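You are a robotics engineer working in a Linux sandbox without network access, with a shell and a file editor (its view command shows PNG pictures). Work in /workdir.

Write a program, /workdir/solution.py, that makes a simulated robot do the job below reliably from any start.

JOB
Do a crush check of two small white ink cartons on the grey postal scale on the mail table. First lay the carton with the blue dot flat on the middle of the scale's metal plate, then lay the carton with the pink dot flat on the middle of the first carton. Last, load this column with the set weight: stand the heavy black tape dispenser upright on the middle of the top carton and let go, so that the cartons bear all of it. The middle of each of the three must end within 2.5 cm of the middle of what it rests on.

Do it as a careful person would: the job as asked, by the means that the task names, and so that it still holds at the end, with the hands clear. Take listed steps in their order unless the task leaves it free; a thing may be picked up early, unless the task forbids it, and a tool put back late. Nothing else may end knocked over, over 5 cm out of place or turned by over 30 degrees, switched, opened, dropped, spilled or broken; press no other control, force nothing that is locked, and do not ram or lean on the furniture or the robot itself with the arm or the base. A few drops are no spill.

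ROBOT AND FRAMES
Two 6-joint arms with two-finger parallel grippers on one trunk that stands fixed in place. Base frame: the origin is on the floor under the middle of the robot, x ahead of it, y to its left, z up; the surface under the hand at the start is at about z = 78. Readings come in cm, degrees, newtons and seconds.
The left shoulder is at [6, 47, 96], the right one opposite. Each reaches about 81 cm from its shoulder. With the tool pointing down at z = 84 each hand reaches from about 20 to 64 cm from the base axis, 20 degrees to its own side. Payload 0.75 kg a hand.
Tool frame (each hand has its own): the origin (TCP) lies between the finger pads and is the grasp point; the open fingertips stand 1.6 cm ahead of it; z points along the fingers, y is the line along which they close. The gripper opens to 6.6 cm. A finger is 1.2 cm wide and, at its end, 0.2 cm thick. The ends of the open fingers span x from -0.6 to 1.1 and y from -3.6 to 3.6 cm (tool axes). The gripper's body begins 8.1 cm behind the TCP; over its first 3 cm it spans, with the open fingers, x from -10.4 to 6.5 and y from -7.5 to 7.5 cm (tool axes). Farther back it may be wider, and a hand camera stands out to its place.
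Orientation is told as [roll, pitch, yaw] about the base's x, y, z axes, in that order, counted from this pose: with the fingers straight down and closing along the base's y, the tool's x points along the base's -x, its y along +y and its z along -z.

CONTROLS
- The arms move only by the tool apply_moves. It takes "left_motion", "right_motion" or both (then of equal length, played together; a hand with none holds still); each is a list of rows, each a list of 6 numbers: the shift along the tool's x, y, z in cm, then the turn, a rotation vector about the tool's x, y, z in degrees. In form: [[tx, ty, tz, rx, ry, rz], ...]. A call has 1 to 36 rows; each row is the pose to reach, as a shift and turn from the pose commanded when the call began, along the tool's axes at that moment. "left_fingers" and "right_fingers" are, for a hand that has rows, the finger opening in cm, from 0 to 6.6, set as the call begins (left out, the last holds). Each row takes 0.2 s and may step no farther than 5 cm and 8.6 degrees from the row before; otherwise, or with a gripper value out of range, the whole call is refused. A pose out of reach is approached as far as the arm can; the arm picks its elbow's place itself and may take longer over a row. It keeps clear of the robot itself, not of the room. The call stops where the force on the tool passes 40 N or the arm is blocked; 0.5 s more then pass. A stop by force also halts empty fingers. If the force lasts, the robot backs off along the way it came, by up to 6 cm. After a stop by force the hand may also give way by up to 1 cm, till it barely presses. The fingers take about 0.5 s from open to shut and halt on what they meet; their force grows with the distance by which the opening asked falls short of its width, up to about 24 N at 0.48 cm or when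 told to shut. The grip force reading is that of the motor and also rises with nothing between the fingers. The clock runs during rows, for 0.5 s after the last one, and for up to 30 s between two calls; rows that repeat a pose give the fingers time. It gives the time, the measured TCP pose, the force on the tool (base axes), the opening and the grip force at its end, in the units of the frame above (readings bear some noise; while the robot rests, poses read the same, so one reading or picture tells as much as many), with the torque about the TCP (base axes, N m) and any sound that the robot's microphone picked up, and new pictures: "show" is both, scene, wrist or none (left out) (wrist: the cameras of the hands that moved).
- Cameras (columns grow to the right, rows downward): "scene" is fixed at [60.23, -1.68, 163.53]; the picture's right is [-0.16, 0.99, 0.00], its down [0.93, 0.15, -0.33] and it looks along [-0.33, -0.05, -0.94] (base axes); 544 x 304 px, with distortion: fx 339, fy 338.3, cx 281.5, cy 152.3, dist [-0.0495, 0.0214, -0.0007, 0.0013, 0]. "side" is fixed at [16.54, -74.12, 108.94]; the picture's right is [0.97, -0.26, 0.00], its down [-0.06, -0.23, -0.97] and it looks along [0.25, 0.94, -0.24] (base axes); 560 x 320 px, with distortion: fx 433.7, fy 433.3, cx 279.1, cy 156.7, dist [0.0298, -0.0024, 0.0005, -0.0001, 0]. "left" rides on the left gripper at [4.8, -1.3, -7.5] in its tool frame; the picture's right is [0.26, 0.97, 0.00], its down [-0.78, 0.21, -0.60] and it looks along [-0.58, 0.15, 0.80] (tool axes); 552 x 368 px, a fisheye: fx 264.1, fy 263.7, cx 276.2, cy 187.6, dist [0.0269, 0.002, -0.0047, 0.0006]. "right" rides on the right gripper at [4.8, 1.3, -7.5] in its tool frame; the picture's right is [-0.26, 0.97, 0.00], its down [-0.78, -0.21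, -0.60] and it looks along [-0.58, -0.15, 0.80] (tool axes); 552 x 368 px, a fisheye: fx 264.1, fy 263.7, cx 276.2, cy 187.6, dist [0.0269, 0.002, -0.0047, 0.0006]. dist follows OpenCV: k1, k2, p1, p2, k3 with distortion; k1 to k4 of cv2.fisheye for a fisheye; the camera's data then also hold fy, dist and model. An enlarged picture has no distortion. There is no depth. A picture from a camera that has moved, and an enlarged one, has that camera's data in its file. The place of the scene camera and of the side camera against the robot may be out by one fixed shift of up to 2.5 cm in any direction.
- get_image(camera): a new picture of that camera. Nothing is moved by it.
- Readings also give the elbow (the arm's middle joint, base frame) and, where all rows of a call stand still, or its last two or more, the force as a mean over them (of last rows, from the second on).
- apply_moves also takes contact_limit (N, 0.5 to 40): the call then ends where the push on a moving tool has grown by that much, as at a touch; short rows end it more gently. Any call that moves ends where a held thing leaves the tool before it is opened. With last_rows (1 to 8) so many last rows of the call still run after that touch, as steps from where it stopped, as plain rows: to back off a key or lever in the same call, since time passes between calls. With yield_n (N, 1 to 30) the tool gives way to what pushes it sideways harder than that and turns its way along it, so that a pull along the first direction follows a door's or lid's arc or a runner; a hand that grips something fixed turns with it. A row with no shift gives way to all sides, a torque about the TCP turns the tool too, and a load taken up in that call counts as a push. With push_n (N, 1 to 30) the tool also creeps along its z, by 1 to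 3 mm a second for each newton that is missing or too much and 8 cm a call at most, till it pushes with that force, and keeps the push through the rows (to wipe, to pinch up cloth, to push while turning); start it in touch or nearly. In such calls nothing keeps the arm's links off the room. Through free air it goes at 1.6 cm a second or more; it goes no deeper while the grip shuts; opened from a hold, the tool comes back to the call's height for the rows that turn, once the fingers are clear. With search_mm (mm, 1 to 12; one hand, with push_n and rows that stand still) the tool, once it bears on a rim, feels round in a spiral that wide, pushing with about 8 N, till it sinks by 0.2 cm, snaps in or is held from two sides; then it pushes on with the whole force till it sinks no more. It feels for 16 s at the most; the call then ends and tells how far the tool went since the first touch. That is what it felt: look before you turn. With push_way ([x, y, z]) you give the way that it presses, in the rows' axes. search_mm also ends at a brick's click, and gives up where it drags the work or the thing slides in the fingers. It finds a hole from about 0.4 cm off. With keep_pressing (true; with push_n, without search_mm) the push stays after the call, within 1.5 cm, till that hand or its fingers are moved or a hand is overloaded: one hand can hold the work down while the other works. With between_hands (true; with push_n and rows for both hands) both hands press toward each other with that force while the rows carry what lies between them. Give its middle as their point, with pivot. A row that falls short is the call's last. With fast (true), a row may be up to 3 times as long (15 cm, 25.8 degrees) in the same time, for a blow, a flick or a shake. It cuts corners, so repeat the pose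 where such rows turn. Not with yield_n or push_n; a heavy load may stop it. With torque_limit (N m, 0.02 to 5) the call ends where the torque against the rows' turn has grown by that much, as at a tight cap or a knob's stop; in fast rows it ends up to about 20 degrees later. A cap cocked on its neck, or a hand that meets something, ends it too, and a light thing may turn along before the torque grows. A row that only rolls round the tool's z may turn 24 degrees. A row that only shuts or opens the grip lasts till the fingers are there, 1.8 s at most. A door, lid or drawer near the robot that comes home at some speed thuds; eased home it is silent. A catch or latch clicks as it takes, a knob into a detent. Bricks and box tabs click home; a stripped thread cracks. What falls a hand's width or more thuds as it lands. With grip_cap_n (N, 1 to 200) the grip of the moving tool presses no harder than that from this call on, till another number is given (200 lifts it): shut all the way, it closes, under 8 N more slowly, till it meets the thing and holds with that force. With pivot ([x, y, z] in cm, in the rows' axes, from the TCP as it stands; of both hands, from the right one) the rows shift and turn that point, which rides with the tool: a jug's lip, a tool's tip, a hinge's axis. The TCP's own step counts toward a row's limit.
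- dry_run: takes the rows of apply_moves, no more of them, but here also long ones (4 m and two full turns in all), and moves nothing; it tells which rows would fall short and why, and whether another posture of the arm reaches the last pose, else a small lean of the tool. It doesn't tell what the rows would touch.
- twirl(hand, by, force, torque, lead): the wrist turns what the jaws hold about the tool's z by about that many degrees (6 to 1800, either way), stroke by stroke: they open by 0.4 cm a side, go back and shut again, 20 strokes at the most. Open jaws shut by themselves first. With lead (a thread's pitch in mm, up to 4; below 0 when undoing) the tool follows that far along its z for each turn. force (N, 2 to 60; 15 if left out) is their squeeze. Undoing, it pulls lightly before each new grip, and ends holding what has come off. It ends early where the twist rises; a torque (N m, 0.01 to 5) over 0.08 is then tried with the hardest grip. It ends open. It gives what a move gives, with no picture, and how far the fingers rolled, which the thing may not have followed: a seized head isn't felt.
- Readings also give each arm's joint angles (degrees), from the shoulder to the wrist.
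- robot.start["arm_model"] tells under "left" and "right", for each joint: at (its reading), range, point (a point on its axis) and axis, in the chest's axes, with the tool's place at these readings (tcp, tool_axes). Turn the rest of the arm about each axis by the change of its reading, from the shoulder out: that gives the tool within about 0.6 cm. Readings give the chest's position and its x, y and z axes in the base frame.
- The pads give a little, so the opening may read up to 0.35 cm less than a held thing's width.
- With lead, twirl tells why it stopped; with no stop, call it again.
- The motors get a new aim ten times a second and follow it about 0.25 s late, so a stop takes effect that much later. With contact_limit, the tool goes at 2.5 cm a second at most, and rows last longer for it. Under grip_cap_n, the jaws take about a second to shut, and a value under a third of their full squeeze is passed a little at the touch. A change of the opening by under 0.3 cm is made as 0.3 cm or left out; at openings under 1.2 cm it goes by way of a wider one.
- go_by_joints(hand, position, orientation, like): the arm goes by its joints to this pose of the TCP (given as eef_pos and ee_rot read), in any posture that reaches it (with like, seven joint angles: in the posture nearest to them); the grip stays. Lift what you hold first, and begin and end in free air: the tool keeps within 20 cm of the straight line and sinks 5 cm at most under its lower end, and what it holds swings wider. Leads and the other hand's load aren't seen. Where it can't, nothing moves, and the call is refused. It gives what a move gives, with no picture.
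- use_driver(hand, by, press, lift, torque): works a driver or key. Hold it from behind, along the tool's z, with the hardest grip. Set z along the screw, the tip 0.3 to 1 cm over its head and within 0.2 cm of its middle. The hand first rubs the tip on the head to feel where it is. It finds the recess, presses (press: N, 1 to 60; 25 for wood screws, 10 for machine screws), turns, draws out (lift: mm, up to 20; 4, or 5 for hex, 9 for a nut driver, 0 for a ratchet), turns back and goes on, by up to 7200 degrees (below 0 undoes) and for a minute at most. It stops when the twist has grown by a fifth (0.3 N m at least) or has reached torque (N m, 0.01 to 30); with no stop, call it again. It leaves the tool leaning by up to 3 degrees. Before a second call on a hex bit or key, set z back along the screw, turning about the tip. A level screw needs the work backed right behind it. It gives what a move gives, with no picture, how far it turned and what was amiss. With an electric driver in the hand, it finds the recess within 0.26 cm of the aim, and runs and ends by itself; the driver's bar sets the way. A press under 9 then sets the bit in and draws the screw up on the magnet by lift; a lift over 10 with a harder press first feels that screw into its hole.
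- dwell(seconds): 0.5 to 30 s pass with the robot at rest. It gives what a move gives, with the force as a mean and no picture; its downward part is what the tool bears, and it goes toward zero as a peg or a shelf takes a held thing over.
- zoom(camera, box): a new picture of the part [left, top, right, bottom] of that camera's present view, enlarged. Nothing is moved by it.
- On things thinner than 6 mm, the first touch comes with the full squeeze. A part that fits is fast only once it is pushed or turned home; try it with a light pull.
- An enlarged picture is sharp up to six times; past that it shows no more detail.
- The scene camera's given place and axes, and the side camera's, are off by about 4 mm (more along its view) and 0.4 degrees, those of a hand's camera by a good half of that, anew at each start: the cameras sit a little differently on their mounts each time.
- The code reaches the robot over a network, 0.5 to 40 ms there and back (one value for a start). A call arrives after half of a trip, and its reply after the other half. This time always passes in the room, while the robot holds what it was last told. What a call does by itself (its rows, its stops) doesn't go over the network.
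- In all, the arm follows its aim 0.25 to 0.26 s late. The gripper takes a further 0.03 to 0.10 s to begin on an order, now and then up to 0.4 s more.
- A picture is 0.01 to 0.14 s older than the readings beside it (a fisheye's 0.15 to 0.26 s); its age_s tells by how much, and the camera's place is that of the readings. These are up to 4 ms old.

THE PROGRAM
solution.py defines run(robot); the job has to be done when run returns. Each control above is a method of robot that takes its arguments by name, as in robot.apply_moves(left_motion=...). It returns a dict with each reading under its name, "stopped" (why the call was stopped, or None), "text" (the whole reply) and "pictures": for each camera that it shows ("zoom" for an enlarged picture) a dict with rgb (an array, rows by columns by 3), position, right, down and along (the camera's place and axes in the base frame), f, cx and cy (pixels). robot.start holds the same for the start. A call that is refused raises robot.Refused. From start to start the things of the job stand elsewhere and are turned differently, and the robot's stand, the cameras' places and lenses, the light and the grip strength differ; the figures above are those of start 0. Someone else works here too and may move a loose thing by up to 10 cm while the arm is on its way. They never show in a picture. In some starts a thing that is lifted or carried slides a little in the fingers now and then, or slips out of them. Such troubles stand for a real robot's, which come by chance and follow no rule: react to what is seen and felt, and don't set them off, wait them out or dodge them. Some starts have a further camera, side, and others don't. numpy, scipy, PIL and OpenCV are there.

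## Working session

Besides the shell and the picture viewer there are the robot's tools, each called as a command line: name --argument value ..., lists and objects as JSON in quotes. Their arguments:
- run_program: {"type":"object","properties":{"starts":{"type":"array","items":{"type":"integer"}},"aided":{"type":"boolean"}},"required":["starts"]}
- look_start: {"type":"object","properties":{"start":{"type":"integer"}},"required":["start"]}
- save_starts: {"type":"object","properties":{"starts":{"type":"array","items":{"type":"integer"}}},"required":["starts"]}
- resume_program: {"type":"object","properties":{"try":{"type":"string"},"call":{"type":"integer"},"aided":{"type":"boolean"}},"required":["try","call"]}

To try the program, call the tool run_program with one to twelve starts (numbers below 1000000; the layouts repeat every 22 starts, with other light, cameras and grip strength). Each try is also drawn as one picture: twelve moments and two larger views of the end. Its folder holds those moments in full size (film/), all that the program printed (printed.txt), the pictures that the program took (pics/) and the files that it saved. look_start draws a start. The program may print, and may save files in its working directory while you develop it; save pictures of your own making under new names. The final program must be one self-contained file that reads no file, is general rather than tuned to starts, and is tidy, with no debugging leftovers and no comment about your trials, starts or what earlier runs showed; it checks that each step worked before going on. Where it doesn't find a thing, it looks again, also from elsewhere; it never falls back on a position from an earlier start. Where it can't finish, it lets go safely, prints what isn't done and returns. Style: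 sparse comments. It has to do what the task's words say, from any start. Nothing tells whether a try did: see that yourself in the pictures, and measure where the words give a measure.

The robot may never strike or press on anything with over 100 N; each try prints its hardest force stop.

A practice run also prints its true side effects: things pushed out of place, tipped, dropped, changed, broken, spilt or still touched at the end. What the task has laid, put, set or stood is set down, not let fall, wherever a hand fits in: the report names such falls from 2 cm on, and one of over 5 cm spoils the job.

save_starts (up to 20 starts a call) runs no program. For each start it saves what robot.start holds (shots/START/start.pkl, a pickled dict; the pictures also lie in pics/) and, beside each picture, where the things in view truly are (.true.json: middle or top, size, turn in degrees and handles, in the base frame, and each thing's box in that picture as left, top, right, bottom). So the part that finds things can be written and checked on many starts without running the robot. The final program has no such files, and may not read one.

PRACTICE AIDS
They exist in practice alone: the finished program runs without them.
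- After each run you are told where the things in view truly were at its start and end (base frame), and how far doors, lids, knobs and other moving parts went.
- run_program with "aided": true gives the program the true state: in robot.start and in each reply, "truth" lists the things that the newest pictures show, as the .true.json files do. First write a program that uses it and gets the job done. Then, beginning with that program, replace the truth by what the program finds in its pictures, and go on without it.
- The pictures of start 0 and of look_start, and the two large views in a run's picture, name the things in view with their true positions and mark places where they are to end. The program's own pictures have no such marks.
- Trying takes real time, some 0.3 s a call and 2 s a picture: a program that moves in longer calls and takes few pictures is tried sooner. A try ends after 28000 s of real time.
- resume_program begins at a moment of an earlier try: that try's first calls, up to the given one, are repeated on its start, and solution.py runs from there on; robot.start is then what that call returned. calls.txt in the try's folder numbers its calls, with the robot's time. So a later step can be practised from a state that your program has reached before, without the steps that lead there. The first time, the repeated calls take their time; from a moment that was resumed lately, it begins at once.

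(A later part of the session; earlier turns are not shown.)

```bash
cd /workdir; cat src/g_job.py
```

```text
# ---------------------------------------------------------------- the job

WORK_AREA = (24, 70, -48, 38)
FROM_SCENE = (5, 5, 0.7, 0.7, 0.7, 20)
FROM_HAND = (5, 5, 1.5, 3, 3, 20)


def round_about(T, size):
    x, y = T[:2, 3]
    return x - size, x + size, y - size, y + size


def turned_like(thing, T, like):
    """A carton looks the same from both ends."""
    return T @ flat(0, 0, 0, 180) if isinstance(thing, Carton) and T[:3, 0] @ like[:3, 0] < 0 else T


class Job:
    def __init__(self, robot):
        self.link, self.room = Link(robot), Room()
        self.arms = [Arm(self.link, side) for side in ("left", "right")]
        self.scene, self.scene_shift = View(robot.start["pictures"]["scene"]), np.eye(4)
        self.stacker, self.plate, self.move, self.failed = None, None, None, []

    # -- getting about

    def drawn_in(self, arm, T, points):
        """The pose, moved as far as needed into reach and off the machines."""
        T = pose((min(0, self.room.back - 1.5 - apply(T, points)[:, 0].max()), 0, 0)) @ T
        for _ in range(3):
            stretch = arm.stretch(T)
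            T = pose(unit(stretch * (1, 1, 0)) * min(0, REACH - np.linalg.norm(stretch))) @ T
        return T

    def crossing(self, arm, target):
        """Both ends of the lowest clear level way from above the tool to above the target."""
        points, droop = arm.open_hand, 0
        if arm.load:
            points, droop = np.vstack([points, apply(arm.held, arm.load.hull(2))]), 1.0 * arm.load.heavy
        for level in np.arange(max(arm.tool[2, 3], target[2, 3]), 115, 0.5):
            start, end = (self.drawn_in(arm, raised(T, level - T[2, 3]), points) for T in (arm.tool, target))
            swept = np.vstack([apply(T, points) for T in between(start, end, np.linspace(0, 1, 3 + int(apart(start, end) / 2)))])
            if swept[:, 2].min() > TABLE + 1.4 and self.room.distance(swept - UP * droop, arm.load).min() > 2.2:
                return [start, end]
        raise Setback(f"no clear way for the {arm.side} hand")

    def travel(self, arm, target):
        way = self.crossing(arm, target)
        if arm.load is None:
            arm.move(way + [self.drawn_in(arm, target, arm.open_hand)], 3.5)
            return
        if way[0][2, 3] > arm.tool[2, 3] + 0.5 and not arm.rise(way[0]):
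            raise Setback(f"the {arm.side} arm does not get the {arm.load.name} up")
        arm.check_grip()
        arm.move(way[1:], 2.0)
        arm.check_grip()

    def hover(self, arm, hold, thing):
        """Go above and behind a hold, where the hand's camera has the whole thing in view."""
        height = thing.look_height + 5
        back = unit(hold[:3, 0] * (1, 1, 0)) * (1.5 + height * np.hypot(*hold[:2, 2]) / abs(hold[2, 2]))
        T = pose(back + UP * height) @ hold
        while self.room.distance(apply(T, arm.open_hand)).min() < 2:
            T = raised(T, 1)
        self.work_with(arm)
        self.travel(arm, T)

    def park(self, arms):
        for arm in arms:
            rest = fingers_at(25, 45 * np.sign(arm.shoulder[1]), 103, 0, 0)
            if apart(arm.tool, rest) > 5:
                arm.anchor()
                high = self.drawn_in(arm, raised(arm.tool, max(0, 101 - arm.tool[2, 3])), arm.open_hand)
                arm.move([high, rest], 4)

    def work_with(self, arm):
        self.park([other for other in self.arms if other is not arm])
        arm.anchor()

    # -- looking

    def spot(self, view, thing, area):
        """A sure sighting of the thing within the area, on the table or on another thing; or None."""
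        places = [(area, TABLE)]
        if view.near and thing is not self.room.scale:
            places += [(round_about(other.pose, other.size[0] / 2 + 3), other.top()[2, 3]) for other in self.room.bearers(thing)]
        best = None
        for place, z in sorted(places, key=lambda place: 0 if thing.pose is None else abs(place[1] - thing.pose[2, 3])):
            seen = search(view, thing, place, z, FROM_HAND if view.near else FROM_SCENE)
            if seen and seen.quality > (best.quality if best else thing.sure):
                best = seen
                if best.quality > thing.sure + 0.15:
                    break
        return best

    def scene_view(self, points):
        """The scene camera's view, enlarged round the points."""
        view = View(self.link.picture("scene", self.scene.box_round(apply(inv(self.scene_shift), points), 0)))
        view.move(self.scene_shift)
        return view

    def overviews(self):
        """Sets of views of the table: first from the scene camera, then from the hands."""
        x0, x1, y0, y1 = WORK_AREA
        self.park(self.arms)
        views = [self.scene_view(box_points((x0, y, TABLE), (x1, y + 42, TABLE + 6), 99)) for y in np.linspace(y0, y1 - 42, 3)]
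        yield views
        left, right = self.arms
        for arm, x, y, heading in ((left, 32, 0, -10), (left, 40, 16, -20), (right, 32, -20, 0), (right, 42, -8, 20),
                                   (right, 44, -28, 10), (right, 22, -16, 20), (left, 22, 6, -25), (left, 28, 24, -10)):
            self.work_with(arm)
            self.travel(arm, fingers_at(x, y, 99, heading, 0))
            yield [arm.look()]

    def resting(self, view, thing, T):
        """Where a thing seen from afar must be on its line of sight to rest on something."""
        if thing is self.room.scale:
            return levelled(T, TABLE)
        sight = T[:3, 3] - view.position
        for z in sorted([TABLE] + [other.top()[2, 3] for other in self.room.bearers(thing)], reverse=True):
            point = view.position + sight * (z - view.position[2]) / sight[2]
            if abs(self.room.floor(thing, point) - z) < 0.5:
                return flat(*point, yaw_of(T))
        return levelled(T, TABLE)

    def survey(self, needed):
        """Look for all lost things till the needed ones are found."""
        for views in self.overviews():
            for thing in self.room.things:
                sightings = [(seen, view) for view in views if thing.lost and (seen := self.spot(view, thing, WORK_AREA))]
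                if sightings:
                    seen, view = max(sightings, key=lambda pair: pair[0].quality * pair[0].shown)
                    thing.pose, thing.lost = self.resting(view, thing, seen.pose), False
            if not any(thing.lost for thing in needed):
                return
        raise Setback("not found: " + ", ".join(thing.name for thing in needed if thing.lost))

    def find_plate(self):
        """Measure the scale from close by, which also tells the scene camera's true place."""
        room, scale = self.room, self.room.scale
        arm = min(self.arms, key=lambda arm: np.linalg.norm(arm.shoulder - scale.pose[:3, 3]))
        room.bound()
        self.work_with(arm)
        for x, z in ((-13, 17), (-15, 21), (-10, 20)):
            self.travel(arm, scale.pose @ fingers_at(x, 0, z, 0, 0))
            view = arm.look()
            seen = self.spot(view, scale, round_about(scale.pose @ pose((-12, 0, 0)), 12))
            if seen and apart(seen.pose, scale.pose) < 7:
                break
        else:
            scale.lost = True
            raise Setback("the scale is not where it seemed to be")
        measured = levelled(arm.straighten(view, seen.pose, yaw_of(scale.pose)))
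        shift = pose((measured - scale.pose)[:3, 3] * (1, 1, 0))
        self.scene_shift = shift @ self.scene_shift
        for thing in room.others(scale):
            thing.pose = shift @ thing.pose
        scale.pose, self.plate, self.stacker = measured, measured, arm
        room.bound()

    @staticmethod
    def measured(arm, view, thing, seen):
        """The pose of a thing seen from close by. It corrects the hand's error at the same time."""
        T = turned_like(thing, seen.pose, thing.pose)
        unmoved = apart(T, thing.pose) < 2.5 and abs(wrapped(yaw_of(T) - yaw_of(thing.pose))) < 9
        T = arm.straighten(view, T, yaw_of(thing.pose) if unmoved else None)
        return T if tilt_of(T) > 7 else levelled(T)

    def inspect(self, arm, thing):
        """Find the thing from the hand above it, and its neighbours in the same picture."""
        room, view = self.room, arm.look()
        seen = self.spot(view, thing, round_about(thing.pose, 14))
        if seen is None:
            thing.lost = True
            raise Setback(f"the {thing.name} is not where it was")
        thing.pose, thing.fell = self.measured(arm, view, thing, seen), False
        scale = room.scale
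        bare = view.without(apply(other.pose, other.hull()) for other in room.others(scale))
        seen = fit(bare, scale, scale.pose, scale.pose, (1, 1, 0.3, 0.7, 0.7, 2))
        if seen.shown > 0.3 and seen.rim > 0.75 and apart(seen.pose, scale.pose) < 2.5:
            room.correct(scale, levelled(seen.pose), but=thing)
        for other in room.loose():
            if other is not thing and not other.lost and apart(other.pose, thing.pose) < 22 and not room.above(other):
                self.refresh(view, other)

    @staticmethod
    def refresh(view, thing):
        seen = fit(view, thing, thing.pose, thing.pose, (1, 1, 0.3, 0.7, 0.7, 2))
        if seen.shown > 0.6 and seen.quality < thing.sure:
            seen = search(view, thing, round_about(thing.pose, 12), thing.pose[2, 3], (5, 5, 0.5, 1, 1, 20))
        if seen and seen.shown > 0.3 and seen.quality > thing.sure + 0.1:
            thing.pose = levelled(turned_like(thing, seen.pose, thing.pose))

    @staticmethod
    def measure_load(arm, view):
        """Find where the held thing now sits in the fingers. False if the picture doesn't tell."""
        thing = arm.load
        for turns, least in (((0,), thing.sure + 0.1), ((12, -12, 25, -25), thing.certain)):
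            guesses = [raised(arm.tool @ pose(turn=(0, turn, 0)) @ arm.held, -slid)
                       for turn in turns for slid in np.arange(0, thing.lip - 0.5, 0.7)]
            seen = best_fit(view, thing, guesses, (1, 1, 1, 3, 3, 2))
            if seen and seen.quality > least:
                arm.held = pinched(inv(arm.tool) @ seen.pose)
                return True
        return False

    def check_support(self, arm, thing):
        """See from the scene camera whether what is to bear the held thing is still in its place."""
        room, scale, support = self.room, self.room.scale, self.room.support(thing)
        view = self.scene_view(apply(scale.pose, box_points((-17, -13, 0), (12, 13, 10), 99)))
        view = view.without([apply(arm.tool @ arm.held, thing.hull()), apply(arm.tool, arm.corners), arm.forearm()])
        bare = view.without(apply(other.pose, other.hull()) for other in room.others(scale) if other is not thing)
        plate = max((fit(bare, scale, guess, guess, FROM_SCENE) for guess in near(scale.pose)), key=lambda seen: seen.rim)
        if plate.rim < 0.55 or apart(plate.pose, scale.pose) > 2.5:
            scale.lost, self.plate = True, None
            raise Setback("the scale is not where it was")
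        if support is scale:
            return
        view.move(pose((scale.pose - plate.pose)[:3, 3]))
        seen = search(view, support, round_about(support.pose, 12), support.pose[2, 3], FROM_SCENE)
        if seen is None or seen.quality < support.sure:
            support.lost = True
            raise Setback(f"the {support.name} is not to be seen on the scale")
        T = turned_like(support, self.resting(view, support, seen.pose), support.pose)
        if apart(T, support.pose) > 1.0:
            support.pose = T
        if not room.seated(support):
            raise Setback(f"the {support.name} has shifted")

    # -- handling

    def planner(self, arms):
        return Planner(self.room, arms, self.stacker, self.failed)

    def plan(self, arm=None):
        """The next move, by the arm that is already there unless the other does it much better."""
        move = self.planner(self.arms).next_move()
        if move is None:
            for thing in self.room.loose():
                thing.lost = not self.room.above(thing)
            raise Setback(f"no way to take the {self.room.loose()[0].name}")
        if arm not in (None, move.arm):
            own = self.planner([arm]).next_move()
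            if own and own.cost < move.cost + 2.5:
                return own
        return move

    def approach(self):
        """Bring a hand over the next thing, and settle the move by what is seen from there."""
        move = self.plan()
        for _ in range(4):
            arm, thing = move.arm, move.thing
            hold = thing.pose @ move.grip
            self.hover(arm, hold, thing)
            self.inspect(arm, thing)
            if not self.room.loose():
                return None
            move = self.plan(arm)
            if move.arm is arm and move.thing is thing and apart(thing.pose @ move.grip, hold) < 5:
                return move
        raise Setback(f"no steady view of the {thing.name}")

    def line_up(self, move):
        """Measure the thing from just above the hold. Gives the tool's pose at the hold."""
        arm, thing = move.arm, move.thing
        above = raised(thing.pose @ move.grip, thing.look_height)
        arm.move(self.crossing(arm, raised(above, 2)) + [above], 1.5)
        arm.settle(above, (0.5, 0.3, 0.5))
        view = arm.look(apply(thing.pose, thing.hull()))
        seen = best_fit(view, thing, near(thing.pose), (2, 2, 1, 2, 2, 4))
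        if seen is None or seen.quality < thing.sure - 0.1 or apart(seen.pose, thing.pose) > 1.2:
            self.failed.append(thing.pose @ move.grip)
            raise Setback(f"the {thing.name} has shifted")
        thing.pose = self.measured(arm, view, thing, seen)
        return thing.pose @ move.grip

    def take(self, move):
        arm, thing, target = move.arm, move.thing, self.line_up(move)
        lip = thing.lip - apply(move.grip, TIP)[2]
        arm.settle(raised(target, lip + 0.8), (0.4, 0.12, 0.4))
        for height in np.arange(lip - 0.9, -1, -1.4).clip(0):
            arm.move([raised(target, height)], 0.6, learn=height > 0)
            if arm.tool[2, 3] - target[2, 3] - height > 0.65:
                self.failed.append(target)
                raise Setback(f"the fingers are held up at the {thing.name}")
        arm.settle(target, (0.4, 0.25, 0.25), 2)
        held = pinched(inv(arm.tool) @ thing.pose)
        arm.fingers(0)
        if not arm.grips():
            self.failed.append(target)
            raise Setback(f"the fingers missed the {thing.name}")
        arm.load, arm.held, arm.unloaded_lag, self.move = thing, held, arm.lag.copy(), move
        if not self.lift(arm):
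            self.lower_and_let_go(arm)
            self.failed.append(target)
            raise Setback(f"the {thing.name} is too heavy for the {arm.side} arm there")
        arm.check_grip()
        self.measure_load(arm, arm.look())
        if apply(inv(arm.held), TIP)[2] > thing.lip - (2.1 if thing.heavy else 0.9) or tilt_of(arm.tool @ arm.held) > 10:
            self.lower_and_let_go(arm)
            raise Setback(f"the {thing.name} has slid in the fingers")

    def lift(self, arm):
        """Raise the load a little. A heavy one is first slid as near to the shoulder as it has to be."""
        thing, hold = arm.load, arm.tool
        outward = flat(0, 0, 0, arm.bearing(hold[:3, 3]))[:3, 0]
        for _ in range(3):
            if thing.heavy and arm.lever(hold) > arm.strength:
                shift = self.planner([arm]).slide(arm, thing, hold @ arm.held, inv(arm.held))
                if shift is not None:
                    hold, arm.lag = shift @ hold, arm.unloaded_lag.copy()
                    arm.move([raised(hold, 0.3)], 0.7, learn=False)
            arm.lag = arm.unloaded_lag + thing.heavy * arm.heavy_lag
            # Going a little outward keeps the frictions of shoulder and elbow from adding up in the force reading.
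            if arm.rise(pose(1.8 * UP + 0.3 * outward) @ hold):
                return True
            arm.strength = min(arm.strength, arm.lever(hold)) - 2
        return False

    def set_down(self, move):
        arm, thing, room = move.arm, move.thing, self.room
        support = room.support(thing) if move.kind == "stack" else None

        def target():
            return (flat(*support.top()[:3, 3], yaw_of(move.goal)) if support else move.goal) @ inv(arm.held)

        if support:
            room.correct(room.scale, self.plate, but=thing)
            self.travel(arm, pose((-11, -11 * np.sign(arm.shoulder[1]), 1.8)) @ target())
            self.check_support(arm, thing)
        self.travel(arm, raised(target(), 1.8))
        clear = 1.2 if self.measure_load(arm, arm.look()) else thing.lip - 0.6
        down = target()
        arm.move([raised(down, max(clear, arm.tool[2, 3] - down[2, 3])), raised(down, clear)], 0.7)
        arm.settle(raised(down, clear), (0.3, 0.3, 9), 3)
        if not arm.touch_down(down, 2.0):
            move.tries += 2
            if isinstance(support, Carton):
                support.lost = True
            raise Setback(f"nothing bears the {thing.name}")
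        self.let_go(arm)
        if support:
            self.hover(arm, down, thing)
            self.inspect(arm, thing)

    def let_go(self, arm):
        thing, rests = arm.load, levelled(arm.tool @ arm.held)
        arm.lag = arm.unloaded_lag
        arm.ease()
        arm.fingers(FULL_OPEN)
        thing.pose, thing.fell, arm.load = levelled(rests, self.room.floor(thing, rests[:3, 3])), False, None
        arm.move([raised(arm.tool, thing.look_height)], 0.7)

    def pull(self, move):
        arm, thing, target = move.arm, move.thing, self.line_up(move)
        self.failed.append(target)
        arm.fingers(0)
        arm.move([raised(target, 1.2)], 0.7)
        arm.settle(raised(target, 1.2), (0.2, 0.2, 0.3), 3)
        touches = arm.touch_down(target, 0.6)
        pressing = raised(target, arm.tool[2, 3] - target[2, 3] - (0.7 if touches else 0.2))
        shift = pose((move.goal - thing.pose)[:3, 3] * (1, 1, 0))
        arm.move([shift @ pressing], 0.6, learn=False)
        thing.pose = shift @ thing.pose
        arm.move([raised(arm.tool, 4)], 1)
        arm.fingers(FULL_OPEN)

    def put_aside(self, arm):
        thing = arm.load
        thing.pose = levelled(arm.tool @ arm.held)
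        self.move = self.planner([arm]).relay(thing, self.room.support(thing), {arm: [(inv(arm.held), 0)]})
        if self.move is None:
            self.lower_and_let_go(arm)
        else:
            self.set_down(self.move)

    def lower_and_let_go(self, arm):
        thing = arm.load
        arm.touch_down(raised(arm.tool, TABLE - (arm.tool @ arm.held)[2, 3]), 2.5)
        self.let_go(arm)
        thing.fell = True

    # -- the whole

    def advance(self):
        """Do one step. True when the column stands."""
        room, move = self.room, self.move
        if move and move.arm.load:
            move.tries += 1
            if move.tries < 3 and (move.kind != "stack" or room.seated(room.support(move.thing))):
                self.set_down(move)
            else:
                self.put_aside(move.arm)
        if self.plate is None:
            self.survey([room.scale])
            self.find_plate()
        if any(thing.lost for thing in room.layers):
            self.survey(room.layers)
        move = self.approach() if room.loose() else None
        if move is None:
            return True
        print(f"{move.kind}: {move.thing.name}, {move.arm.side} hand")
        if move.kind == "pull":
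            self.pull(move)
        else:
            self.take(move)
            self.set_down(move)
        return False

    def recover(self):
        """Get the hands into free air, knowing what they hold."""
        for arm in self.arms:
            thing = arm.load
            if thing and not arm.grips():
                if arm.pinches():
                    self.lower_and_let_go(arm)
                thing.pose, thing.lost, thing.fell = levelled(arm.tool @ arm.held, TABLE), True, True
                arm.load, arm.lag = None, arm.unloaded_lag
            if arm.load is None and arm.pinches():
                arm.fingers(FULL_OPEN)
            if arm.tool[2, 3] < 99:
                arm.move([self.drawn_in(arm, raised(arm.tool, 2 if arm.load else 6), arm.open_hand)], 1.0)
                arm.anchor()
            if arm.load is None and arm.read("opening") < FULL_OPEN - 0.1:
                arm.fingers(FULL_OPEN)

    def work(self):
        trouble, setbacks = False, 0
        for _ in range(40):
            try:
                if trouble:
                    self.recover()
                trouble = False
                if self.advance():
                    return
            except Setback as setback:
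                print(setback)
                trouble, setbacks = True, setbacks + 1
                if setbacks > 14:
                    return

    def finish(self):
        """Empty the hands, take them clear and tell how far the job got."""
        steps = [self.recover] if self.room.loose() else []
        for arm in self.arms:
            steps += [lambda arm=arm: arm.load and self.put_aside(arm), lambda arm=arm: arm.load and self.lower_and_let_go(arm),
                      lambda arm=arm: arm.load or self.park([arm])]
        for step in steps:
            try:
                step()
            except Setback as setback:
                print(setback)
        loose = self.room.loose()
        print("not done: " + ", ".join(f"the {thing.name} is not in place" for thing in loose) if loose else "done")


def run(robot):
    job = Job(robot)
    try:
        job.work()
    finally:
        job.finish()
```

```bash
cd /workdir; cat src/e_arm.py; cat src/f_plan.py
```

```text
# ---------------------------------------------------------------- arms

FULL_OPEN = 6.6
WRIST = 20.0
REACH = 58.5
MOST_LAG = 4.8


class Setback(Exception):
    """A step did not work out. The job goes on from what is seen next."""


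def tool_pose(position, orientation):
    return pose(position, Rotation.from_euler("xyz", orientation, degrees=True).as_rotvec(degrees=True)) @ TOOL_DOWN


def pinched(T):
    """A thing's pose in the tool's frame, made square and central between the shut fingers."""
    x, y = unit(T[:3, 0] * (1, 0, 1)), unit(T[:3, 1] * (0, 1, 0))
    return np.vstack([np.c_[x, y, np.cross(x, y), T[:3, 3] * (1, 0, 1)], (0, 0, 0, 1)])


def finger_points(side, opening, levels, across=2):
    """Points round one finger, at levels measured up from its tip."""
    return [(x, side * (opening / 2 + y), TIP[2] - u) for u in levels
            for x in np.linspace(-0.15 - 0.33 * u, 0.85 + 0.33 * u, across)
            for y in (0.085 * u, min(0.22 + 0.43 * u, 2.7))]


class Fingertips(Thing):
    """The outline of the open fingertips in the hand's own camera."""
    reaches = (0.5, 0.4, 0.3, 0.2, 0.1, 0.05)

    def edges(self, eye):
        lines = [("rim", (-1.12, 3.555, -1.445), (-0.13, 3.3, 1.555), (-1, -1, 0), 0.2),
                 ("mark", (-0.13, 3.3, 1.555), (0.82, 3.3, 1.555), (0, 0, 1), 0.12),
                 ("rim", (0.85, 3.5, 1.555), (1.45, 4.79, -1.445), (1, 1, 0), 0.2)]
        edges = []
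        for mirror in np.array([(1, 1, 1), (1, -1, 1)], float):
            for name, a, b, outward, spacing in lines:
                points, tangents = along([a * mirror, b * mirror], spacing)
                edges.append(Edges(name, points, tangents, np.tile(outward * mirror, (len(points), 1)), DARKER))
        return edges


class Link:
    """The robot, with its newest readings."""

    def __init__(self, robot):
        self.robot, self.now = robot, dict(robot.start)

    def call(self, name, **arguments):
        try:
            reply = getattr(self.robot, name)(**arguments)
        except self.robot.Refused as refusal:
            raise Setback(f"{name} was refused: {refusal}") from None
        self.now.update(reply)
        return reply

    def picture(self, camera, box=None):
        if box:
            return self.call("zoom", camera=camera, box=box)["pictures"]["zoom"]
        return self.call("get_image", camera=camera)["pictures"][camera]


class Arm:
    """One arm.

    Its joints stick, so every command leads each joint by the lag last seen on it.
    The hand is turned from its reading by `error`, which the pictures tell.
    The shoulder can raise a heavy load up to a lever of `strength`, and lower it from farther out.
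    """
    joints = [0, 1, 3, 4, 5, 6]
    heavy_lag = np.array([[0, -1.4, -0.5, 0, -0.1, 0], [0, -0.5, -0.1, 0, 0, 0]])

    def __init__(self, link, side):
        self.link, self.side = link, side
        model = link.now["arm_model"][side]
        chest = np.array(link.now["chest position"])
        self.zero = np.array(model["at"])[self.joints]
        self.pivots = np.array(model["point"])[self.joints] + chest
        self.axes = unit(np.array(model["axis"])[self.joints])
        self.tcp = np.array(model["tcp"]) + chest
        self.shoulder = self.pivots[1]
        self.error, self.strength = np.zeros(6), 53.0
        self.aim, self.aim_known = self.reading, False
        self.lag = np.array([[-0.2, -1.6, -0.5, -0.2, -0.4, -0.3], [0.2, 0.6, 0.6, 0.2, 0.3, 0.2]])
        self.mount, self.mount_quality = np.eye(4), 0.0
        self.lens = View(link.now["pictures"][side])
        self.lens.move(inv(self.reading))
        self.white = self.lens.white
        lens_y = self.lens.position[1]
        self.body = np.vstack([box_points((-2, -7.5, -10), (2, 7.5, -7.1)),
                               box_points((3.9, lens_y - 1.4, -9.6), (6.5, lens_y + 1.4, -7.3)),
                               box_points((-11.3, -2.5, -13.4), (-4, 2.5, -9.2), 2),
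                               box_points((-3.5, -3.5, -22), (3.5, 3.5, -10), 4)])
        self.open_hand, self.shut_hand = (
            np.vstack([self.body] + [finger_points(s, opening, np.arange(0, 7.1, 0.5), 4) for s in (-1, 1)])
            for opening in (FULL_OPEN, 0))
        self.corners = box_points((-11.3, -7.5, -14), (6.5, 7.5, -7), 99)
        self.load, self.held, self.unloaded_lag = None, None, self.lag

    def read(self, name):
        return self.link.now[f"{self.side}_{name}"]

    @property
    def reading(self):
        return tool_pose(self.read("eef_pos"), self.read("ee_rot"))

    @property
    def tool(self):
        return nudged(self.reading, self.error)

    @property
    def angles(self):
        return np.array(self.read("joint angles"))[self.joints]

    def bearing(self, point):
        return np.degrees(np.arctan2(point[1] - self.shoulder[1], point[0] - self.shoulder[0]))

    def stretch(self, T):
        """From the shoulder to the wrist, with the tool at T."""
        return T[..., :3, 3] - WRIST * T[..., :3, 2] @ pose(turn=self.error[3:])[:3, :3] - self.shoulder

    def lever(self, T):
        """How far out from the shoulder the weight of hand and load acts, with the tool at T."""
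        return sum(np.linalg.norm(way[..., :2], axis=-1) for way in (self.stretch(T), T[..., :3, 3] - self.shoulder)) / 2

    def spare(self, T):
        """Reach left over with the tool at T; negative also where the wrist would be wound too far."""
        stretch = self.stretch(T)
        wound = (unit(stretch[..., :2]) * unit(-T[..., :2, 0])).sum(-1) < -0.15
        return np.where(wound, -99, REACH - np.linalg.norm(stretch, axis=-1))

    def forearm(self):
        """The corners of a body that holds the arm from the elbow to the hand."""
        ends = self.read("elbow"), apply(self.tool, (0, 0, -WRIST)), apply(self.tool, (0, 0, -10))
        return np.vstack([box_points((-4, -4, -4), (4, 4, 4), 99) + end for end in ends])

    def jacobian(self, angles):
        T, pivots, axes = np.eye(4), [], []
        for pivot, axis, angle in zip(self.pivots, self.axes, angles - self.zero):
            pivots.append(apply(T, pivot))
            axes.append(T[:3, :3] @ axis)
            T = T @ pose(pivot, axis * angle) @ pose(-pivot)
        return np.vstack([np.radians(np.cross(axes, apply(T, self.tcp) - pivots)).T, np.transpose(axes)])

    @staticmethod
    def in_joints(J, step):
        return np.linalg.solve(J.T @ J + 1e-5 * np.eye(6), J.T @ step)

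    def anchor(self):
        """Make the commanded pose known exactly. Only in free air."""
        if self.aim_known:
            return
        position = np.add(self.read("eef_pos"), UP).round(2).tolist()
        orientation = list(self.read("ee_rot"))
        try:
            reply = self.link.call("go_by_joints", hand=self.side, position=position, orientation=orientation,
                                   like=list(self.read("joint angles")))
        except Setback:
            return
        self.aim, self.aim_known = tool_pose(position, orientation), not reply["stopped"]

    def slack(self):
        return self.in_joints(self.jacobian(self.angles), difference(self.aim, self.reading))

    def send(self, poses, **options):
        for k in range(0, len(poses), 36):
            part = poses[k:k + 36]
            rows = [np.r_[D[:3, 3], turn_of(D)].tolist() for D in inv(self.aim) @ np.array(part)]
            reply = self.link.call("apply_moves", **{f"{self.side}_motion": rows}, **options)
            self.aim = part[-1]
            if reply["stopped"] or "as far as the arm can" in reply["text"]:
                self.aim, self.aim_known = self.reading, False
                raise Setback(f"the {self.side} arm " + ("was stopped" if reply["stopped"] else "fell short"))

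    def follow(self, path, learn=True):
        """Take the tool through the path's poses, one a row."""
        angles, here, slack = self.angles, self.reading, self.slack().clip(-MOST_LAG, MOST_LAG)
        J, poses, run = self.jacobian(angles), [], np.zeros(6)
        for T in (nudged(T, -self.error) for T in path):
            step = self.in_joints(J, difference(T, here))
            rising, moving = step > 0, abs(step) > 0.04
            lead = np.where(rising, np.maximum(self.lag[1], slack), np.minimum(self.lag[0], slack))
            slack = np.where(moving, lead, slack)
            if not poses:
                poses.append(nudged(here, J @ slack))
            run = np.where(moving, np.where(run * step > 0, run, 0) + step, run)
            angles, here = angles + step, T
            J = self.jacobian(angles)
            poses.append(nudged(T, J @ slack))
        before = self.angles
        self.send(self.in_short_rows(poses + poses[-1:]))
        if learn:
            if self.tool[2, 3] > path[-1][2, 3] + 0.9 and self.read("ft_force")[2] > 10:
                raise Setback(f"the {self.side} hand has met something")
            slack = self.slack()
            for j in np.flatnonzero((abs(run) > 0.15) & (abs(self.angles - before) > 0.15)):
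                way = int(run[j] > 0)
                change = 0.7 * (slack[j] - self.lag[way, j])
                self.lag[way, j] += change
                self.lag[1 - way, j] += 0.4 * change
            self.lag = np.sort(self.lag.clip(-MOST_LAG, MOST_LAG), 0)

    def in_short_rows(self, poses):
        rows, last = [], self.aim
        for T in poses:
            step = difference(T, last)
            n = int(max(np.linalg.norm(step[:3]) / 4.5, np.linalg.norm(step[3:]) / 8)) + 1
            rows += between(last, T, np.arange(1, n + 1) / n)
            last = T
        return rows

    def move(self, targets, pace, learn=True):
        """Straight moves at about `pace` cm a row, each eased at both ends."""
        path = [self.tool]
        for target in targets:
            step = difference(target, path[-1])
            n = int(max(np.linalg.norm(step[:3]) / pace, np.linalg.norm(step[3:]) / (2 * pace))) + 1
            t = np.arange(1, n + 1) / n
            if n > 3:
                t = np.arange(1, n + 3) / (n + 2)
                t = 0.5 * t + 0.25 * (1 - np.cos(np.pi * t))
            path += between(path[-1], target, t)
        self.follow(path[1:], learn)

    def miss(self, target):
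        """How far the fingertips are from where the target has them, in the target's axes."""
        return apply(inv(target) @ self.tool, TIP) - TIP

    def settle(self, target, within, tries=4):
        for _ in range(tries):
            if (abs(self.miss(target)) < within).all() and np.linalg.norm(difference(target, self.tool)[3:]) < 1.5:
                return
            self.move([target], 0.7)

    def rise(self, target):
        """Go up to a pose. False if the arm stays well below it."""
        for _ in range(2):
            self.move([target], 0.7 if target[2, 3] < self.tool[2, 3] + 3 else 1.5)
            if self.tool[2, 3] > target[2, 3] - 0.6:
                return True
        return self.tool[2, 3] > target[2, 3] - 1.0

    def touch_down(self, target, deepest):
        """Lower the tool in small steps to the target and beyond, till it is held up. False if it never is."""
        height, free = self.tool[2, 3] - target[2, 3], []
        while height > -deepest:
            height -= 0.4
            self.follow([raised(target, height)], learn=False)
            behind, force = self.tool[2, 3] - target[2, 3] - height, self.read("ft_force")[2]
            if behind > 0.75 or (behind > 0.3 and free and force > max(free) + 2.5):
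                return True
            if behind < 0.2:
                free.append(force)
        return False

    def ease(self):
        """Take the strain off the joints where they stand."""
        self.send(self.in_short_rows([nudged(self.reading, self.jacobian(self.angles) @ self.lag.mean(0))]))

    def fingers(self, opening):
        self.send([self.aim] * 5, **{f"{self.side}_fingers": opening})

    def grips(self):
        return 5.2 < self.read("opening") < 6.3 and self.read("grip_force") > 8

    def check_grip(self):
        if not self.grips():
            raise Setback(f"the {self.load.name} has slipped")

    def pinches(self):
        return self.read("opening") > 0.8 and self.read("grip_force") > 8

    def look(self, points=None):
        """A view from the hand, enlarged round the points if any are given."""
        box = None
        if points is not None:
            tips = [(0, -4.5, 0), (0, 4.5, 0), (-1, 0, 0)]
            box = self.lens.box_round(np.vstack([apply(inv(self.tool), points), tips]))
        view = View(self.link.picture(self.side, box), True, self.white if box or self.load else None)
        self.white = view.white
        reading, opening = self.reading, self.read("opening")
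        if opening > FULL_OPEN - 0.1 and self.mount_quality < 0.95:
            tips = fit(view, Fingertips("fingertips"), reading @ self.mount, reading, (0.3, 0.3, 0.3, 0.02, 0.02, 0.02))
            if tips.quality > max(0.7, self.mount_quality):
                self.mount, self.mount_quality = inv(reading) @ tips.pose, tips.quality
        view.move(self.tool @ inv(reading @ self.mount))
        view.hide_fingers(self.tool, opening)
        return view

    def straighten(self, view, seen, yaw=None):
        """Learn the hand's error from a thing seen that stands level, at a known yaw if one is given."""
        level = flat(*seen[:3, 3], yaw_of(seen) if yaw is None else yaw)
        before = self.tool
        error = np.r_[0, 0, 0, turn_of(level @ inv(seen) @ pose(turn=self.error[3:]))]
        if np.linalg.norm(error[3:5]) < 10 and abs(error[5]) < 10:
            self.error = error
        change = self.tool @ inv(before)
        view.move(change)
        return change @ seen


# ---------------------------------------------------------------- planning

class Room:
    """What is known of the table. The machines behind the scale count as one wall."""

    def __init__(self):
        self.scale = Scale("scale")
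        self.layers = [Carton("blue carton", (-1.0, 0.0, 1.0)), Carton("pink carton", (1.0, -1.0, 0.0)),
                       Dispenser("tape dispenser")]
        self.things = [self.scale] + self.layers
        self.front, self.back = 29.0, 62.0

    def bound(self):
        x = self.scale.pose[0, 3]
        self.front, self.back = x - 22, x + 12

    def others(self, thing=None):
        return [other for other in self.things if other is not thing and other.pose is not None]

    def distance(self, points, skip=None):
        """From each point to the nearest thing, or to the robot's own platform."""
        platform = box_distance(points, (-50, -70, 0), (18, 70, 84))
        return np.min([platform] + [other.distance(apply(inv(other.pose), points)) for other in self.others(skip)], 0)

    def clearance(self, points, skip=None):
        return min(self.distance(points, skip).min(), self.back - points[:, 0].max())

    def margin(self, points):
        """How far the points stay within the free strip of table beside the scale."""
        return np.minimum(self.back - points[..., 0], points[..., 1] - self.scale.pose[1, 3] + 38).min(-1)

    def support(self, thing):
        return self.things[self.things.index(thing) - 1]

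    def bearers(self, thing):
        """The things on which this one may have come to rest."""
        return [other for other in self.others(thing) if not (other.lost or isinstance(other, Dispenser))]

    def floor(self, thing, point):
        return max([TABLE] + [other.top()[2, 3] for other in self.bearers(thing) if other.under(point)])

    def above(self, thing):
        """What lies on a thing, topmost first."""
        def covers(other):
            points = apply(inv(thing.pose) @ other.pose, other.hull(1.5))
            return points[:, 2].mean() > thing.size[2] and (abs(points[:, :2]) < np.divide(thing.size[:2], 2)).all(1).any()

        return sorted(filter(covers, self.others(thing)), key=lambda other: -other.pose[2, 3])

    def correct(self, thing, T, but=None):
        """Give a thing a better pose; what lies on it goes along."""
        for other in self.above(thing):
            if other is not but:
                other.pose = T @ inv(thing.pose) @ other.pose
        thing.pose = T

    def seated(self, thing):
        """Whether a thing stands as it should, and all under it too."""
        if thing is self.scale:
            return not thing.lost
        support = self.support(thing)
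        return (not (thing.lost or thing.fell) and self.seated(support) and tilt_of(thing.pose) < 7
                and apart(thing.pose, support.pose) < (2.3 if thing.heavy or self.above(thing) else 1.7)
                and abs(thing.pose[2, 3] - support.top()[2, 3]) < 1.2)

    def loose(self):
        return [thing for thing in self.layers if not self.seated(thing)]


class Move:
    """A thing taken with `grip`, the tool's pose on it, and carried or pulled to `goal`."""

    def __init__(self, kind, arm, thing, grip, goal, cost):
        self.kind, self.arm, self.thing, self.grip, self.goal, self.cost = kind, arm, thing, grip, goal, cost
        self.tries = 0


def cheapest(moves):
    return min((move for move in moves if move and move.cost < np.inf), key=lambda move: move.cost, default=None)


def one_per_lean(holds):
    """The cheapest hold for each direction of the tool, cheapest first."""
    best = {}
    for grip, cost in sorted(holds, key=lambda hold: hold[1]):
        best.setdefault(tuple(grip[:3, 2].round(2)), (grip, cost))
    return list(best.values())


class Planner:
    """Chooses the next move: onto the column, or first to a place from which that can be done."""

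    def __init__(self, room, arms, stacker, failed):
        self.room, self.arms, self.stacker, self.failed = room, arms, stacker, failed

    def next_move(self):
        room = self.room
        thing, *rest = room.loose()
        middle = room.support(thing).top()[:3, 3]
        for other in sorted(rest, key=lambda other: -other.pose[2, 3]):
            if other in room.above(thing) or other.distance(apply(inv(other.pose), [middle]))[0] < thing.size[0] / 2 + 3:
                return self.relay(other, away_from=thing)
        move = self.stack(thing, thing.pose) if self.stacker in self.arms else None
        if move is None or move.cost > 2.5:
            move = cheapest([move, self.relay(thing)])
        if move is None or move.cost > 4:
            move = cheapest([move, self.pull(thing)])
        for other in sorted(rest, key=lambda other: apart(other.pose, thing.pose)):
            move = move or self.relay(other, away_from=thing)
        return move

    def cost(self, arm, thing, T, hand, margin=0.6):
        spare = arm.spare(T)
        gap = self.room.clearance(apply(T, hand), thing) - margin if spare > 0 else 0
        if gap <= 0:
            return np.inf
        failures = sum(apart(T, F) < 1 and np.linalg.norm(difference(T, F)[3:]) < 6 for F in self.failed)
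        return self.strain(arm, thing, T) + 1.5 * max(0, 0.8 - gap) + failures

    @staticmethod
    def strain(arm, thing, T):
        return 0.3 * np.maximum(0, thing.spare - arm.spare(T)) + 0.3 * Planner.overload(arm, thing, T)

    @staticmethod
    def overload(arm, thing, T):
        return 0.3 * thing.heavy * np.maximum(0, arm.lever(T) - arm.strength + 2.5)

    def slide(self, arm, thing, at, grip):
        """The shift along the table that brings a heavy thing to where the arm can lift it, or None."""
        room, T = self.room, at @ grip
        hull = apply(at, thing.hull(2.5))
        least = min(1.5, room.distance(hull, thing).min() - 0.1)
        for turn in (0, -20, 20, -40, 40) if at[2, 3] < TABLE + 1.5 else ():
            length = (arm.lever(T) - arm.strength + 1) / np.cos(np.radians(turn))
            way = flat(0, 0, 0, arm.bearing(T[:3, 3]) + turn)[:3, 0]
            shifts = [pose(-s * way) for s in np.linspace(0, length, 5)[1:]]
            end = apply(shifts[-1], hull)
            if end[:, 0].mean() > room.front + 3.5 and room.margin(end) > min(1.5, room.margin(hull)) and all(
                    room.distance(apply(shift, hull), thing).min() > least
                    and self.cost(arm, thing, shift @ T, arm.open_hand, 0.3) < np.inf for shift in shifts):
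                return shifts[-1]
        return None

    def grips(self, arm, thing, at):
        """The ways in which an arm can take the thing at a pose, with their costs."""
        for grip, cost in thing.holds:
            if arm.spare(at @ grip) > 0 and thing.distance(apply(grip, arm.body)).min() > 0.6:
                total = cost + self.cost(arm, thing, at @ grip, arm.open_hand) + self.overload(arm, thing, at @ grip)
                excess = thing.heavy * (arm.lever(at @ grip) - arm.strength)
                if total < np.inf and excess > 0 and self.slide(arm, thing, at, grip) is None:
                    total += 1 + excess if excess < 3 else np.inf
                if total < np.inf:
                    yield grip, total

    def stack(self, thing, at):
        arm, support = self.stacker, self.room.support(thing)
        top = support.top()[:3, 3]
        yaw = arm.bearing(top) if support is self.room.scale else yaw_of(support.pose)
        return cheapest(Move("stack", arm, thing, grip, goal, cost + self.cost(arm, thing, goal @ grip, arm.body))
                        for grip, cost in self.grips(arm, thing, at) for goal in (flat(*top, yaw), flat(*top, yaw + 180)))

    def spots(self, thing, away_from):
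        """Free places on the table beside the scale, with a cost for crowding."""
        room, middle = self.room, self.room.scale.pose[1, 3]
        spots = np.array([flat(x, y, TABLE, yaw) for x in np.arange(room.front + 4.5, room.back - 6, 2)
                          for y in np.arange(middle - 33, middle - 11, 1.5) for yaw in range(-180, 180, 15)])
        points = np.einsum("sij,pj->spi", spots[:, :3, :3], thing.hull(2.5)) + spots[:, None, :3, 3]
        gap = np.minimum(room.distance(points, thing).min(1), room.margin(points))
        if away_from:
            gap = np.minimum(gap, away_from.distance(apply(inv(away_from.pose), points)).min(1) - 5)
        free = gap > 2.2
        overhang = room.front - points[free, :, 0].min(1)
        return spots[free], 0.5 * np.maximum(0, 4 - gap[free]) + 0.1 * np.maximum(0, overhang + 1)

    def relay(self, thing, away_from=None, takes=None):
        """Put a thing on a free place: one from which it can be stacked, or at need any away from another thing."""
        takes = takes or {arm: list(self.grips(arm, thing, thing.pose)) for arm in self.arms}
        if not any(takes.values()):
            return None
        spots, crowding = self.spots(thing, away_from)
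        later = np.min([cost + self.strain(self.stacker, thing, spots @ grip) + self.overload(self.stacker, thing, spots @ grip)
                        for grip, cost in one_per_lean(thing.holds)], 0)
        turn = abs(wrapped(np.degrees(np.arctan2(spots[:, 1, 0], spots[:, 0, 0])) - yaw_of(thing.pose)))
        way = np.linalg.norm(spots[:, :2, 3] - thing.pose[:2, 3], axis=1)
        effort = 1.2 + crowding + 0.005 * turn + 0.02 * way
        moves = []
        for arm, holds in takes.items():
            for grip, cost in one_per_lean(holds)[:4]:
                for k in np.argsort(effort + later + self.strain(arm, thing, spots @ grip))[:4]:
                    then = self.stack(thing, spots[k])
                    total = cost + effort[k] + self.cost(arm, thing, spots[k] @ grip, arm.open_hand)
                    total += then.cost if then else 5 if away_from else np.inf
                    moves.append(Move("relay", arm, thing, grip, spots[k], total))
        return cheapest(moves)

    def hooks(self, thing, side):
        """Ways to set the shut fingertips just over the top edge on one side of a carton, cheapest first."""
        at = levelled(thing.pose) @ flat(0, 0, thing.size[2], side)
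        depth, width = thing.size[:2] if side % 180 == 0 else thing.size[1::-1]
        hooks = []
        for arm, share, turn, pitch in product(self.arms, (0, -0.3, 0.3), (0, -22, 22, -42, 42), (20, 33, 45)):
            T = at @ fingers_at(depth / 2 + 1, share * width, 0, turn, pitch)
            cost = self.cost(arm, thing, raised(T, -0.4), arm.shut_hand, 0.1) + 0.012 * (pitch + abs(turn)) + abs(share)
            if cost < np.inf and self.cost(arm, thing, raised(T, thing.look_height), arm.open_hand, 0.1) < np.inf:
                hooks.append((cost, T, arm))
        return sorted(hooks, key=lambda hook: hook[0])

    def pull(self, thing):
        """Draw a carton by its top edge to where it can be taken, or toward the open table."""
        if not isinstance(thing, Carton):
            return None
        room, start = self.room, thing.pose
        hull = apply(start, thing.hull(1.5))
        least = min(2.5, room.distance(hull, thing).min() - 0.1)
        open_table = flat(room.front + 9, room.scale.pose[1, 3] - 22, TABLE, 0)
        moves = []
        for side, longest in ((0, 6.5), (90, 4), (180, 6.5), (270, 4)):
            hooks = self.hooks(thing, side)[:4]
            for turn, length in product((0, -30, 30), (longest / 2, longest)) if hooks else ():
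                way = flat(0, 0, 0, yaw_of(start) + side + turn)[:3, 0]
                shifts = [pose(-s * way) for s in np.linspace(0, length, 5)[1:]]
                if apply(shifts[-1], hull)[:, 0].min() < room.front or any(
                        room.distance(apply(shift, hull), thing).min() < least for shift in shifts):
                    continue
                goal = shifts[-1] @ start
                then = self.stack(thing, goal)
                later = min([6 + 0.2 * apart(goal, open_table), then.cost if then else np.inf]
                            + [3 + cost for arm in self.arms for _, cost in self.grips(arm, thing, goal)])
                for cost, T, arm in hooks:
                    if all(self.cost(arm, thing, shift @ T, arm.shut_hand, 0.1) < np.inf for shift in shifts):
                        moves.append(Move("pull", arm, thing, inv(start) @ T, goal, 1.2 + cost + later + 0.01 * abs(turn)))
                        break
        return cheapest(moves)
```

```bash
cd /workdir; cat src/a_geom.py src/b_view.py
```

```text
"""Crush check: stack two ink cartons on the postal scale and load them with the tape dispenser.

Lengths are in cm, angles in degrees, poses are 4x4 matrices. The frame of a thing has its
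origin under its middle, x along its length and z up.
"""
import copy
from itertools import product

import cv2
import numpy as np
from scipy.spatial.transform import Rotation

TABLE = 78.0
UP = np.array([0.0, 0.0, 1.0])
TOOL_DOWN = np.diag([-1.0, 1.0, -1.0, 1.0])
TIP = np.array([0.35, 0.0, 1.55])


# ---------------------------------------------------------------- geometry

def pose(position=(0, 0, 0), turn=(0, 0, 0)):
    T = np.eye(4)
    T[:3, :3] = Rotation.from_rotvec(turn, degrees=True).as_matrix()
    T[:3, 3] = position
    return T


def flat(x, y, z, yaw):
    return pose((x, y, z), (0, 0, yaw))


def fingers_at(x, y, z, heading, pitch):
    """The tool pose with its fingertips at a point, leaning forward along the heading."""
    return flat(x, y, z, heading) @ pose(turn=(0, -pitch, 0)) @ TOOL_DOWN @ pose(-TIP)


def raised(T, height):
    return pose((0, 0, height)) @ T


def inv(T):
    return np.linalg.inv(T)


def apply(T, points):
    return np.asarray(points, float) @ T[:3, :3].T + T[:3, 3]


def unit(v):
    return v / (np.linalg.norm(v, axis=-1, keepdims=True) + 1e-12)


def turn_of(R):
    return Rotation.from_matrix(R[:3, :3]).as_rotvec(degrees=True)


def yaw_of(T):
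    return np.degrees(np.arctan2(T[1, 0], T[0, 0]))


def tilt_of(T):
    return np.degrees(np.arccos(np.clip(T[2, 2], -1, 1)))


def levelled(T, z=None):
    return flat(T[0, 3], T[1, 3], T[2, 3] if z is None else z, yaw_of(T))


def apart(A, B):
    return np.linalg.norm(A[:2, 3] - B[:2, 3])


def nudged(T, step):
    """T shifted by step[:3] and turned about its own origin by step[3:], in base axes."""
    N = pose(turn=step[3:]) @ T
    N[:3, 3] = T[:3, 3] + step[:3]
    return N


def difference(A, B):
    """The step for which nudged(B, step) is A."""
    return np.r_[A[:3, 3] - B[:3, 3], turn_of(A[:3, :3] @ B[:3, :3].T)]


def between(A, B, shares):
    step = difference(B, A)
    return [nudged(A, step * share) for share in shares]


def wrapped(angle, period=360):
    return (angle + period / 2) % period - period / 2


def box_points(low, high, spacing=1.3):
    axes = [np.linspace(a, b, int((b - a) / spacing) + 2) for a, b in zip(low, high)]
    grid = np.stack(np.meshgrid(*axes), -1).reshape(-1, 3)
    return grid[box_distance(grid, low, high) > -1e-6]


def box_distance(points, low, high):
    d = np.maximum(np.asarray(low) - points, points - np.asarray(high))
    return np.linalg.norm(np.maximum(d, 0), axis=-1) + np.minimum(d.max(-1), 0)


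def along(corners, spacing):
    """Evenly spaced points of a polyline, and its tangents there."""
    corners = np.asarray(corners, float)
    points, tangents = [], []
    for a, b in zip(corners[:-1], corners[1:]):
        n = max(1, round(np.linalg.norm(b - a) / spacing))
        points.append(a + (b - a) * ((np.arange(n) + 0.5) / n)[:, None])
        tangents.append(np.tile(unit(b - a), (n, 1)))
    return np.vstack(points), np.vstack(tangents)


def rectangle(x0, x1, y0, y1, z):
    return [(x0, y0, z), (x1, y0, z), (x1, y1, z), (x0, y1, z), (x0, y0, z)]


# ---------------------------------------------------------------- pictures

class View:
    """A picture with its camera; `near` for that of a hand. White is taken from the light parts unless given."""

    def __init__(self, picture, near=False, white=None):
        self.near = near
        self.rgb = np.asarray(picture["rgb"], np.float32)
        u, _, v = np.linalg.svd(np.array([picture[k] for k in ("right", "down", "along")], float).T)
        self.axes, self.position = u @ v, np.array(picture["position"], float)
        self.focal = np.array([picture["f"], picture.get("fy", picture["f"])])
        self.centre = np.array([picture["cx"], picture["cy"]])
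        self.fisheye = picture.get("model") == "fisheye"
        self.dist = np.array(picture.get("dist", np.zeros(5)), float)
        self.open = np.zeros(self.rgb.shape[:2], np.uint8)
        self.open[3:-3, 3:-3] = 1
        if self.fisheye:
            v, u = np.indices(self.open.shape)
            self.open[np.hypot(u - self.centre[0], v - self.centre[1]) > 1.07 * self.focal[0]] = 0
        self.past_fingers, self.to_tool, self.opening = np.ones_like(self.open), np.eye(4), 0.0
        if white is None:
            grey = self.rgb.mean(-1)
            light = self.rgb[(grey > np.percentile(grey, 70)) & (self.rgb.max(-1) < 254)]
            white = np.median(light, 0) if len(light) > 500 else np.ones(3)
        self.white = white
        self.rgb = self.rgb * (white.mean() / white).astype(np.float32)

    def project(self, points):
        x, y, z = np.moveaxis((np.asarray(points, float) - self.position) @ self.axes, -1, 0)
        if self.fisheye:
            r = np.hypot(x, y) + 1e-9
            t = np.minimum(np.arctan2(r, z), 1.5)
            gain = t * np.polyval(np.r_[self.dist[3::-1], 1], t * t) / r
            return np.stack([x * gain, y * gain], -1) * self.focal + self.centre
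        z = np.maximum(z, 0.1)
        x, y = np.clip(x / z, -3, 3), np.clip(y / z, -3, 3)
        k1, k2, p1, p2, k3 = self.dist
        r2 = x * x + y * y
        gain = 1 + r2 * (k1 + r2 * (k2 + r2 * k3))
        return np.stack([x * gain + 2 * p1 * x * y + p2 * (r2 + 2 * x * x),
                         y * gain + 2 * p2 * x * y + p1 * (r2 + 2 * y * y)], -1) * self.focal + self.centre

    def colours(self, pixels):
        return cv2.remap(self.rgb, pixels.astype(np.float32), None, cv2.INTER_LINEAR, borderMode=cv2.BORDER_REPLICATE)

    def shows(self, pixels, points=None):
        """Whether the pixels are in view. The fingers hide none of the given points that lie between them."""
        u, v = np.moveaxis(np.rint(pixels).astype(int), -1, 0)
        at = np.clip(v, 0, self.open.shape[0] - 1), np.clip(u, 0, self.open.shape[1] - 1)
        past = self.past_fingers[at] > 0
        if points is not None:
            past |= abs(apply(self.to_tool, points)[..., 1]) < self.opening / 2 - 0.5
        return past & (self.open[at] > 0)

    def sample(self, points):
        """The median colour at those of the points that are in view."""
        pixels = self.project(points)
        pixels = pixels[self.shows(pixels, points)]
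        return np.median(self.colours(pixels[None])[0], 0) if len(pixels) else np.zeros(3)

    def hide(self, mask, corners):
        """Clear the part of a mask that a convex body covers."""
        corners = np.asarray(corners, float)
        t = np.linspace(0, 1, 5)[:, None, None, None]
        pixels = self.project((corners[:, None] * t + corners[None] * (1 - t)).reshape(-1, 3))
        hull = cv2.convexHull(np.rint(pixels).astype(np.int32))
        cv2.fillConvexPoly(mask, hull, 0)
        cv2.polylines(mask, [hull], True, 0, 8)

    def hide_fingers(self, tool, opening):
        self.to_tool, self.opening = inv(tool), opening
        for side in (-1, 1):
            root = [(x, side * (opening / 2 + 0.5), -7) for x in (-2.5, 2.5)]
            self.hide(self.past_fingers, apply(tool, finger_points(side, opening, (0, 5.7)) + root))

    def without(self, bodies):
        view = copy.copy(self)
        view.open = self.open.copy()
        for corners in bodies:
            view.hide(view.open, corners)
        return view

    def move(self, T):
        self.axes, self.position = T[:3, :3] @ self.axes, apply(T, self.position)
        self.to_tool = self.to_tool @ inv(T)

    def box_round(self, points, margin=12):
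        pixels = self.project(points)
        size = self.open.shape[::-1]
        box = np.clip([pixels.min(0) - margin, pixels.max(0) + margin], 0, size).astype(int)
        return box.ravel().tolist() if (box[1] - box[0]).min() > 20 else None

    def pixels_per_cm(self, point):
        return self.focal[0] / np.linalg.norm(point - self.position)
```

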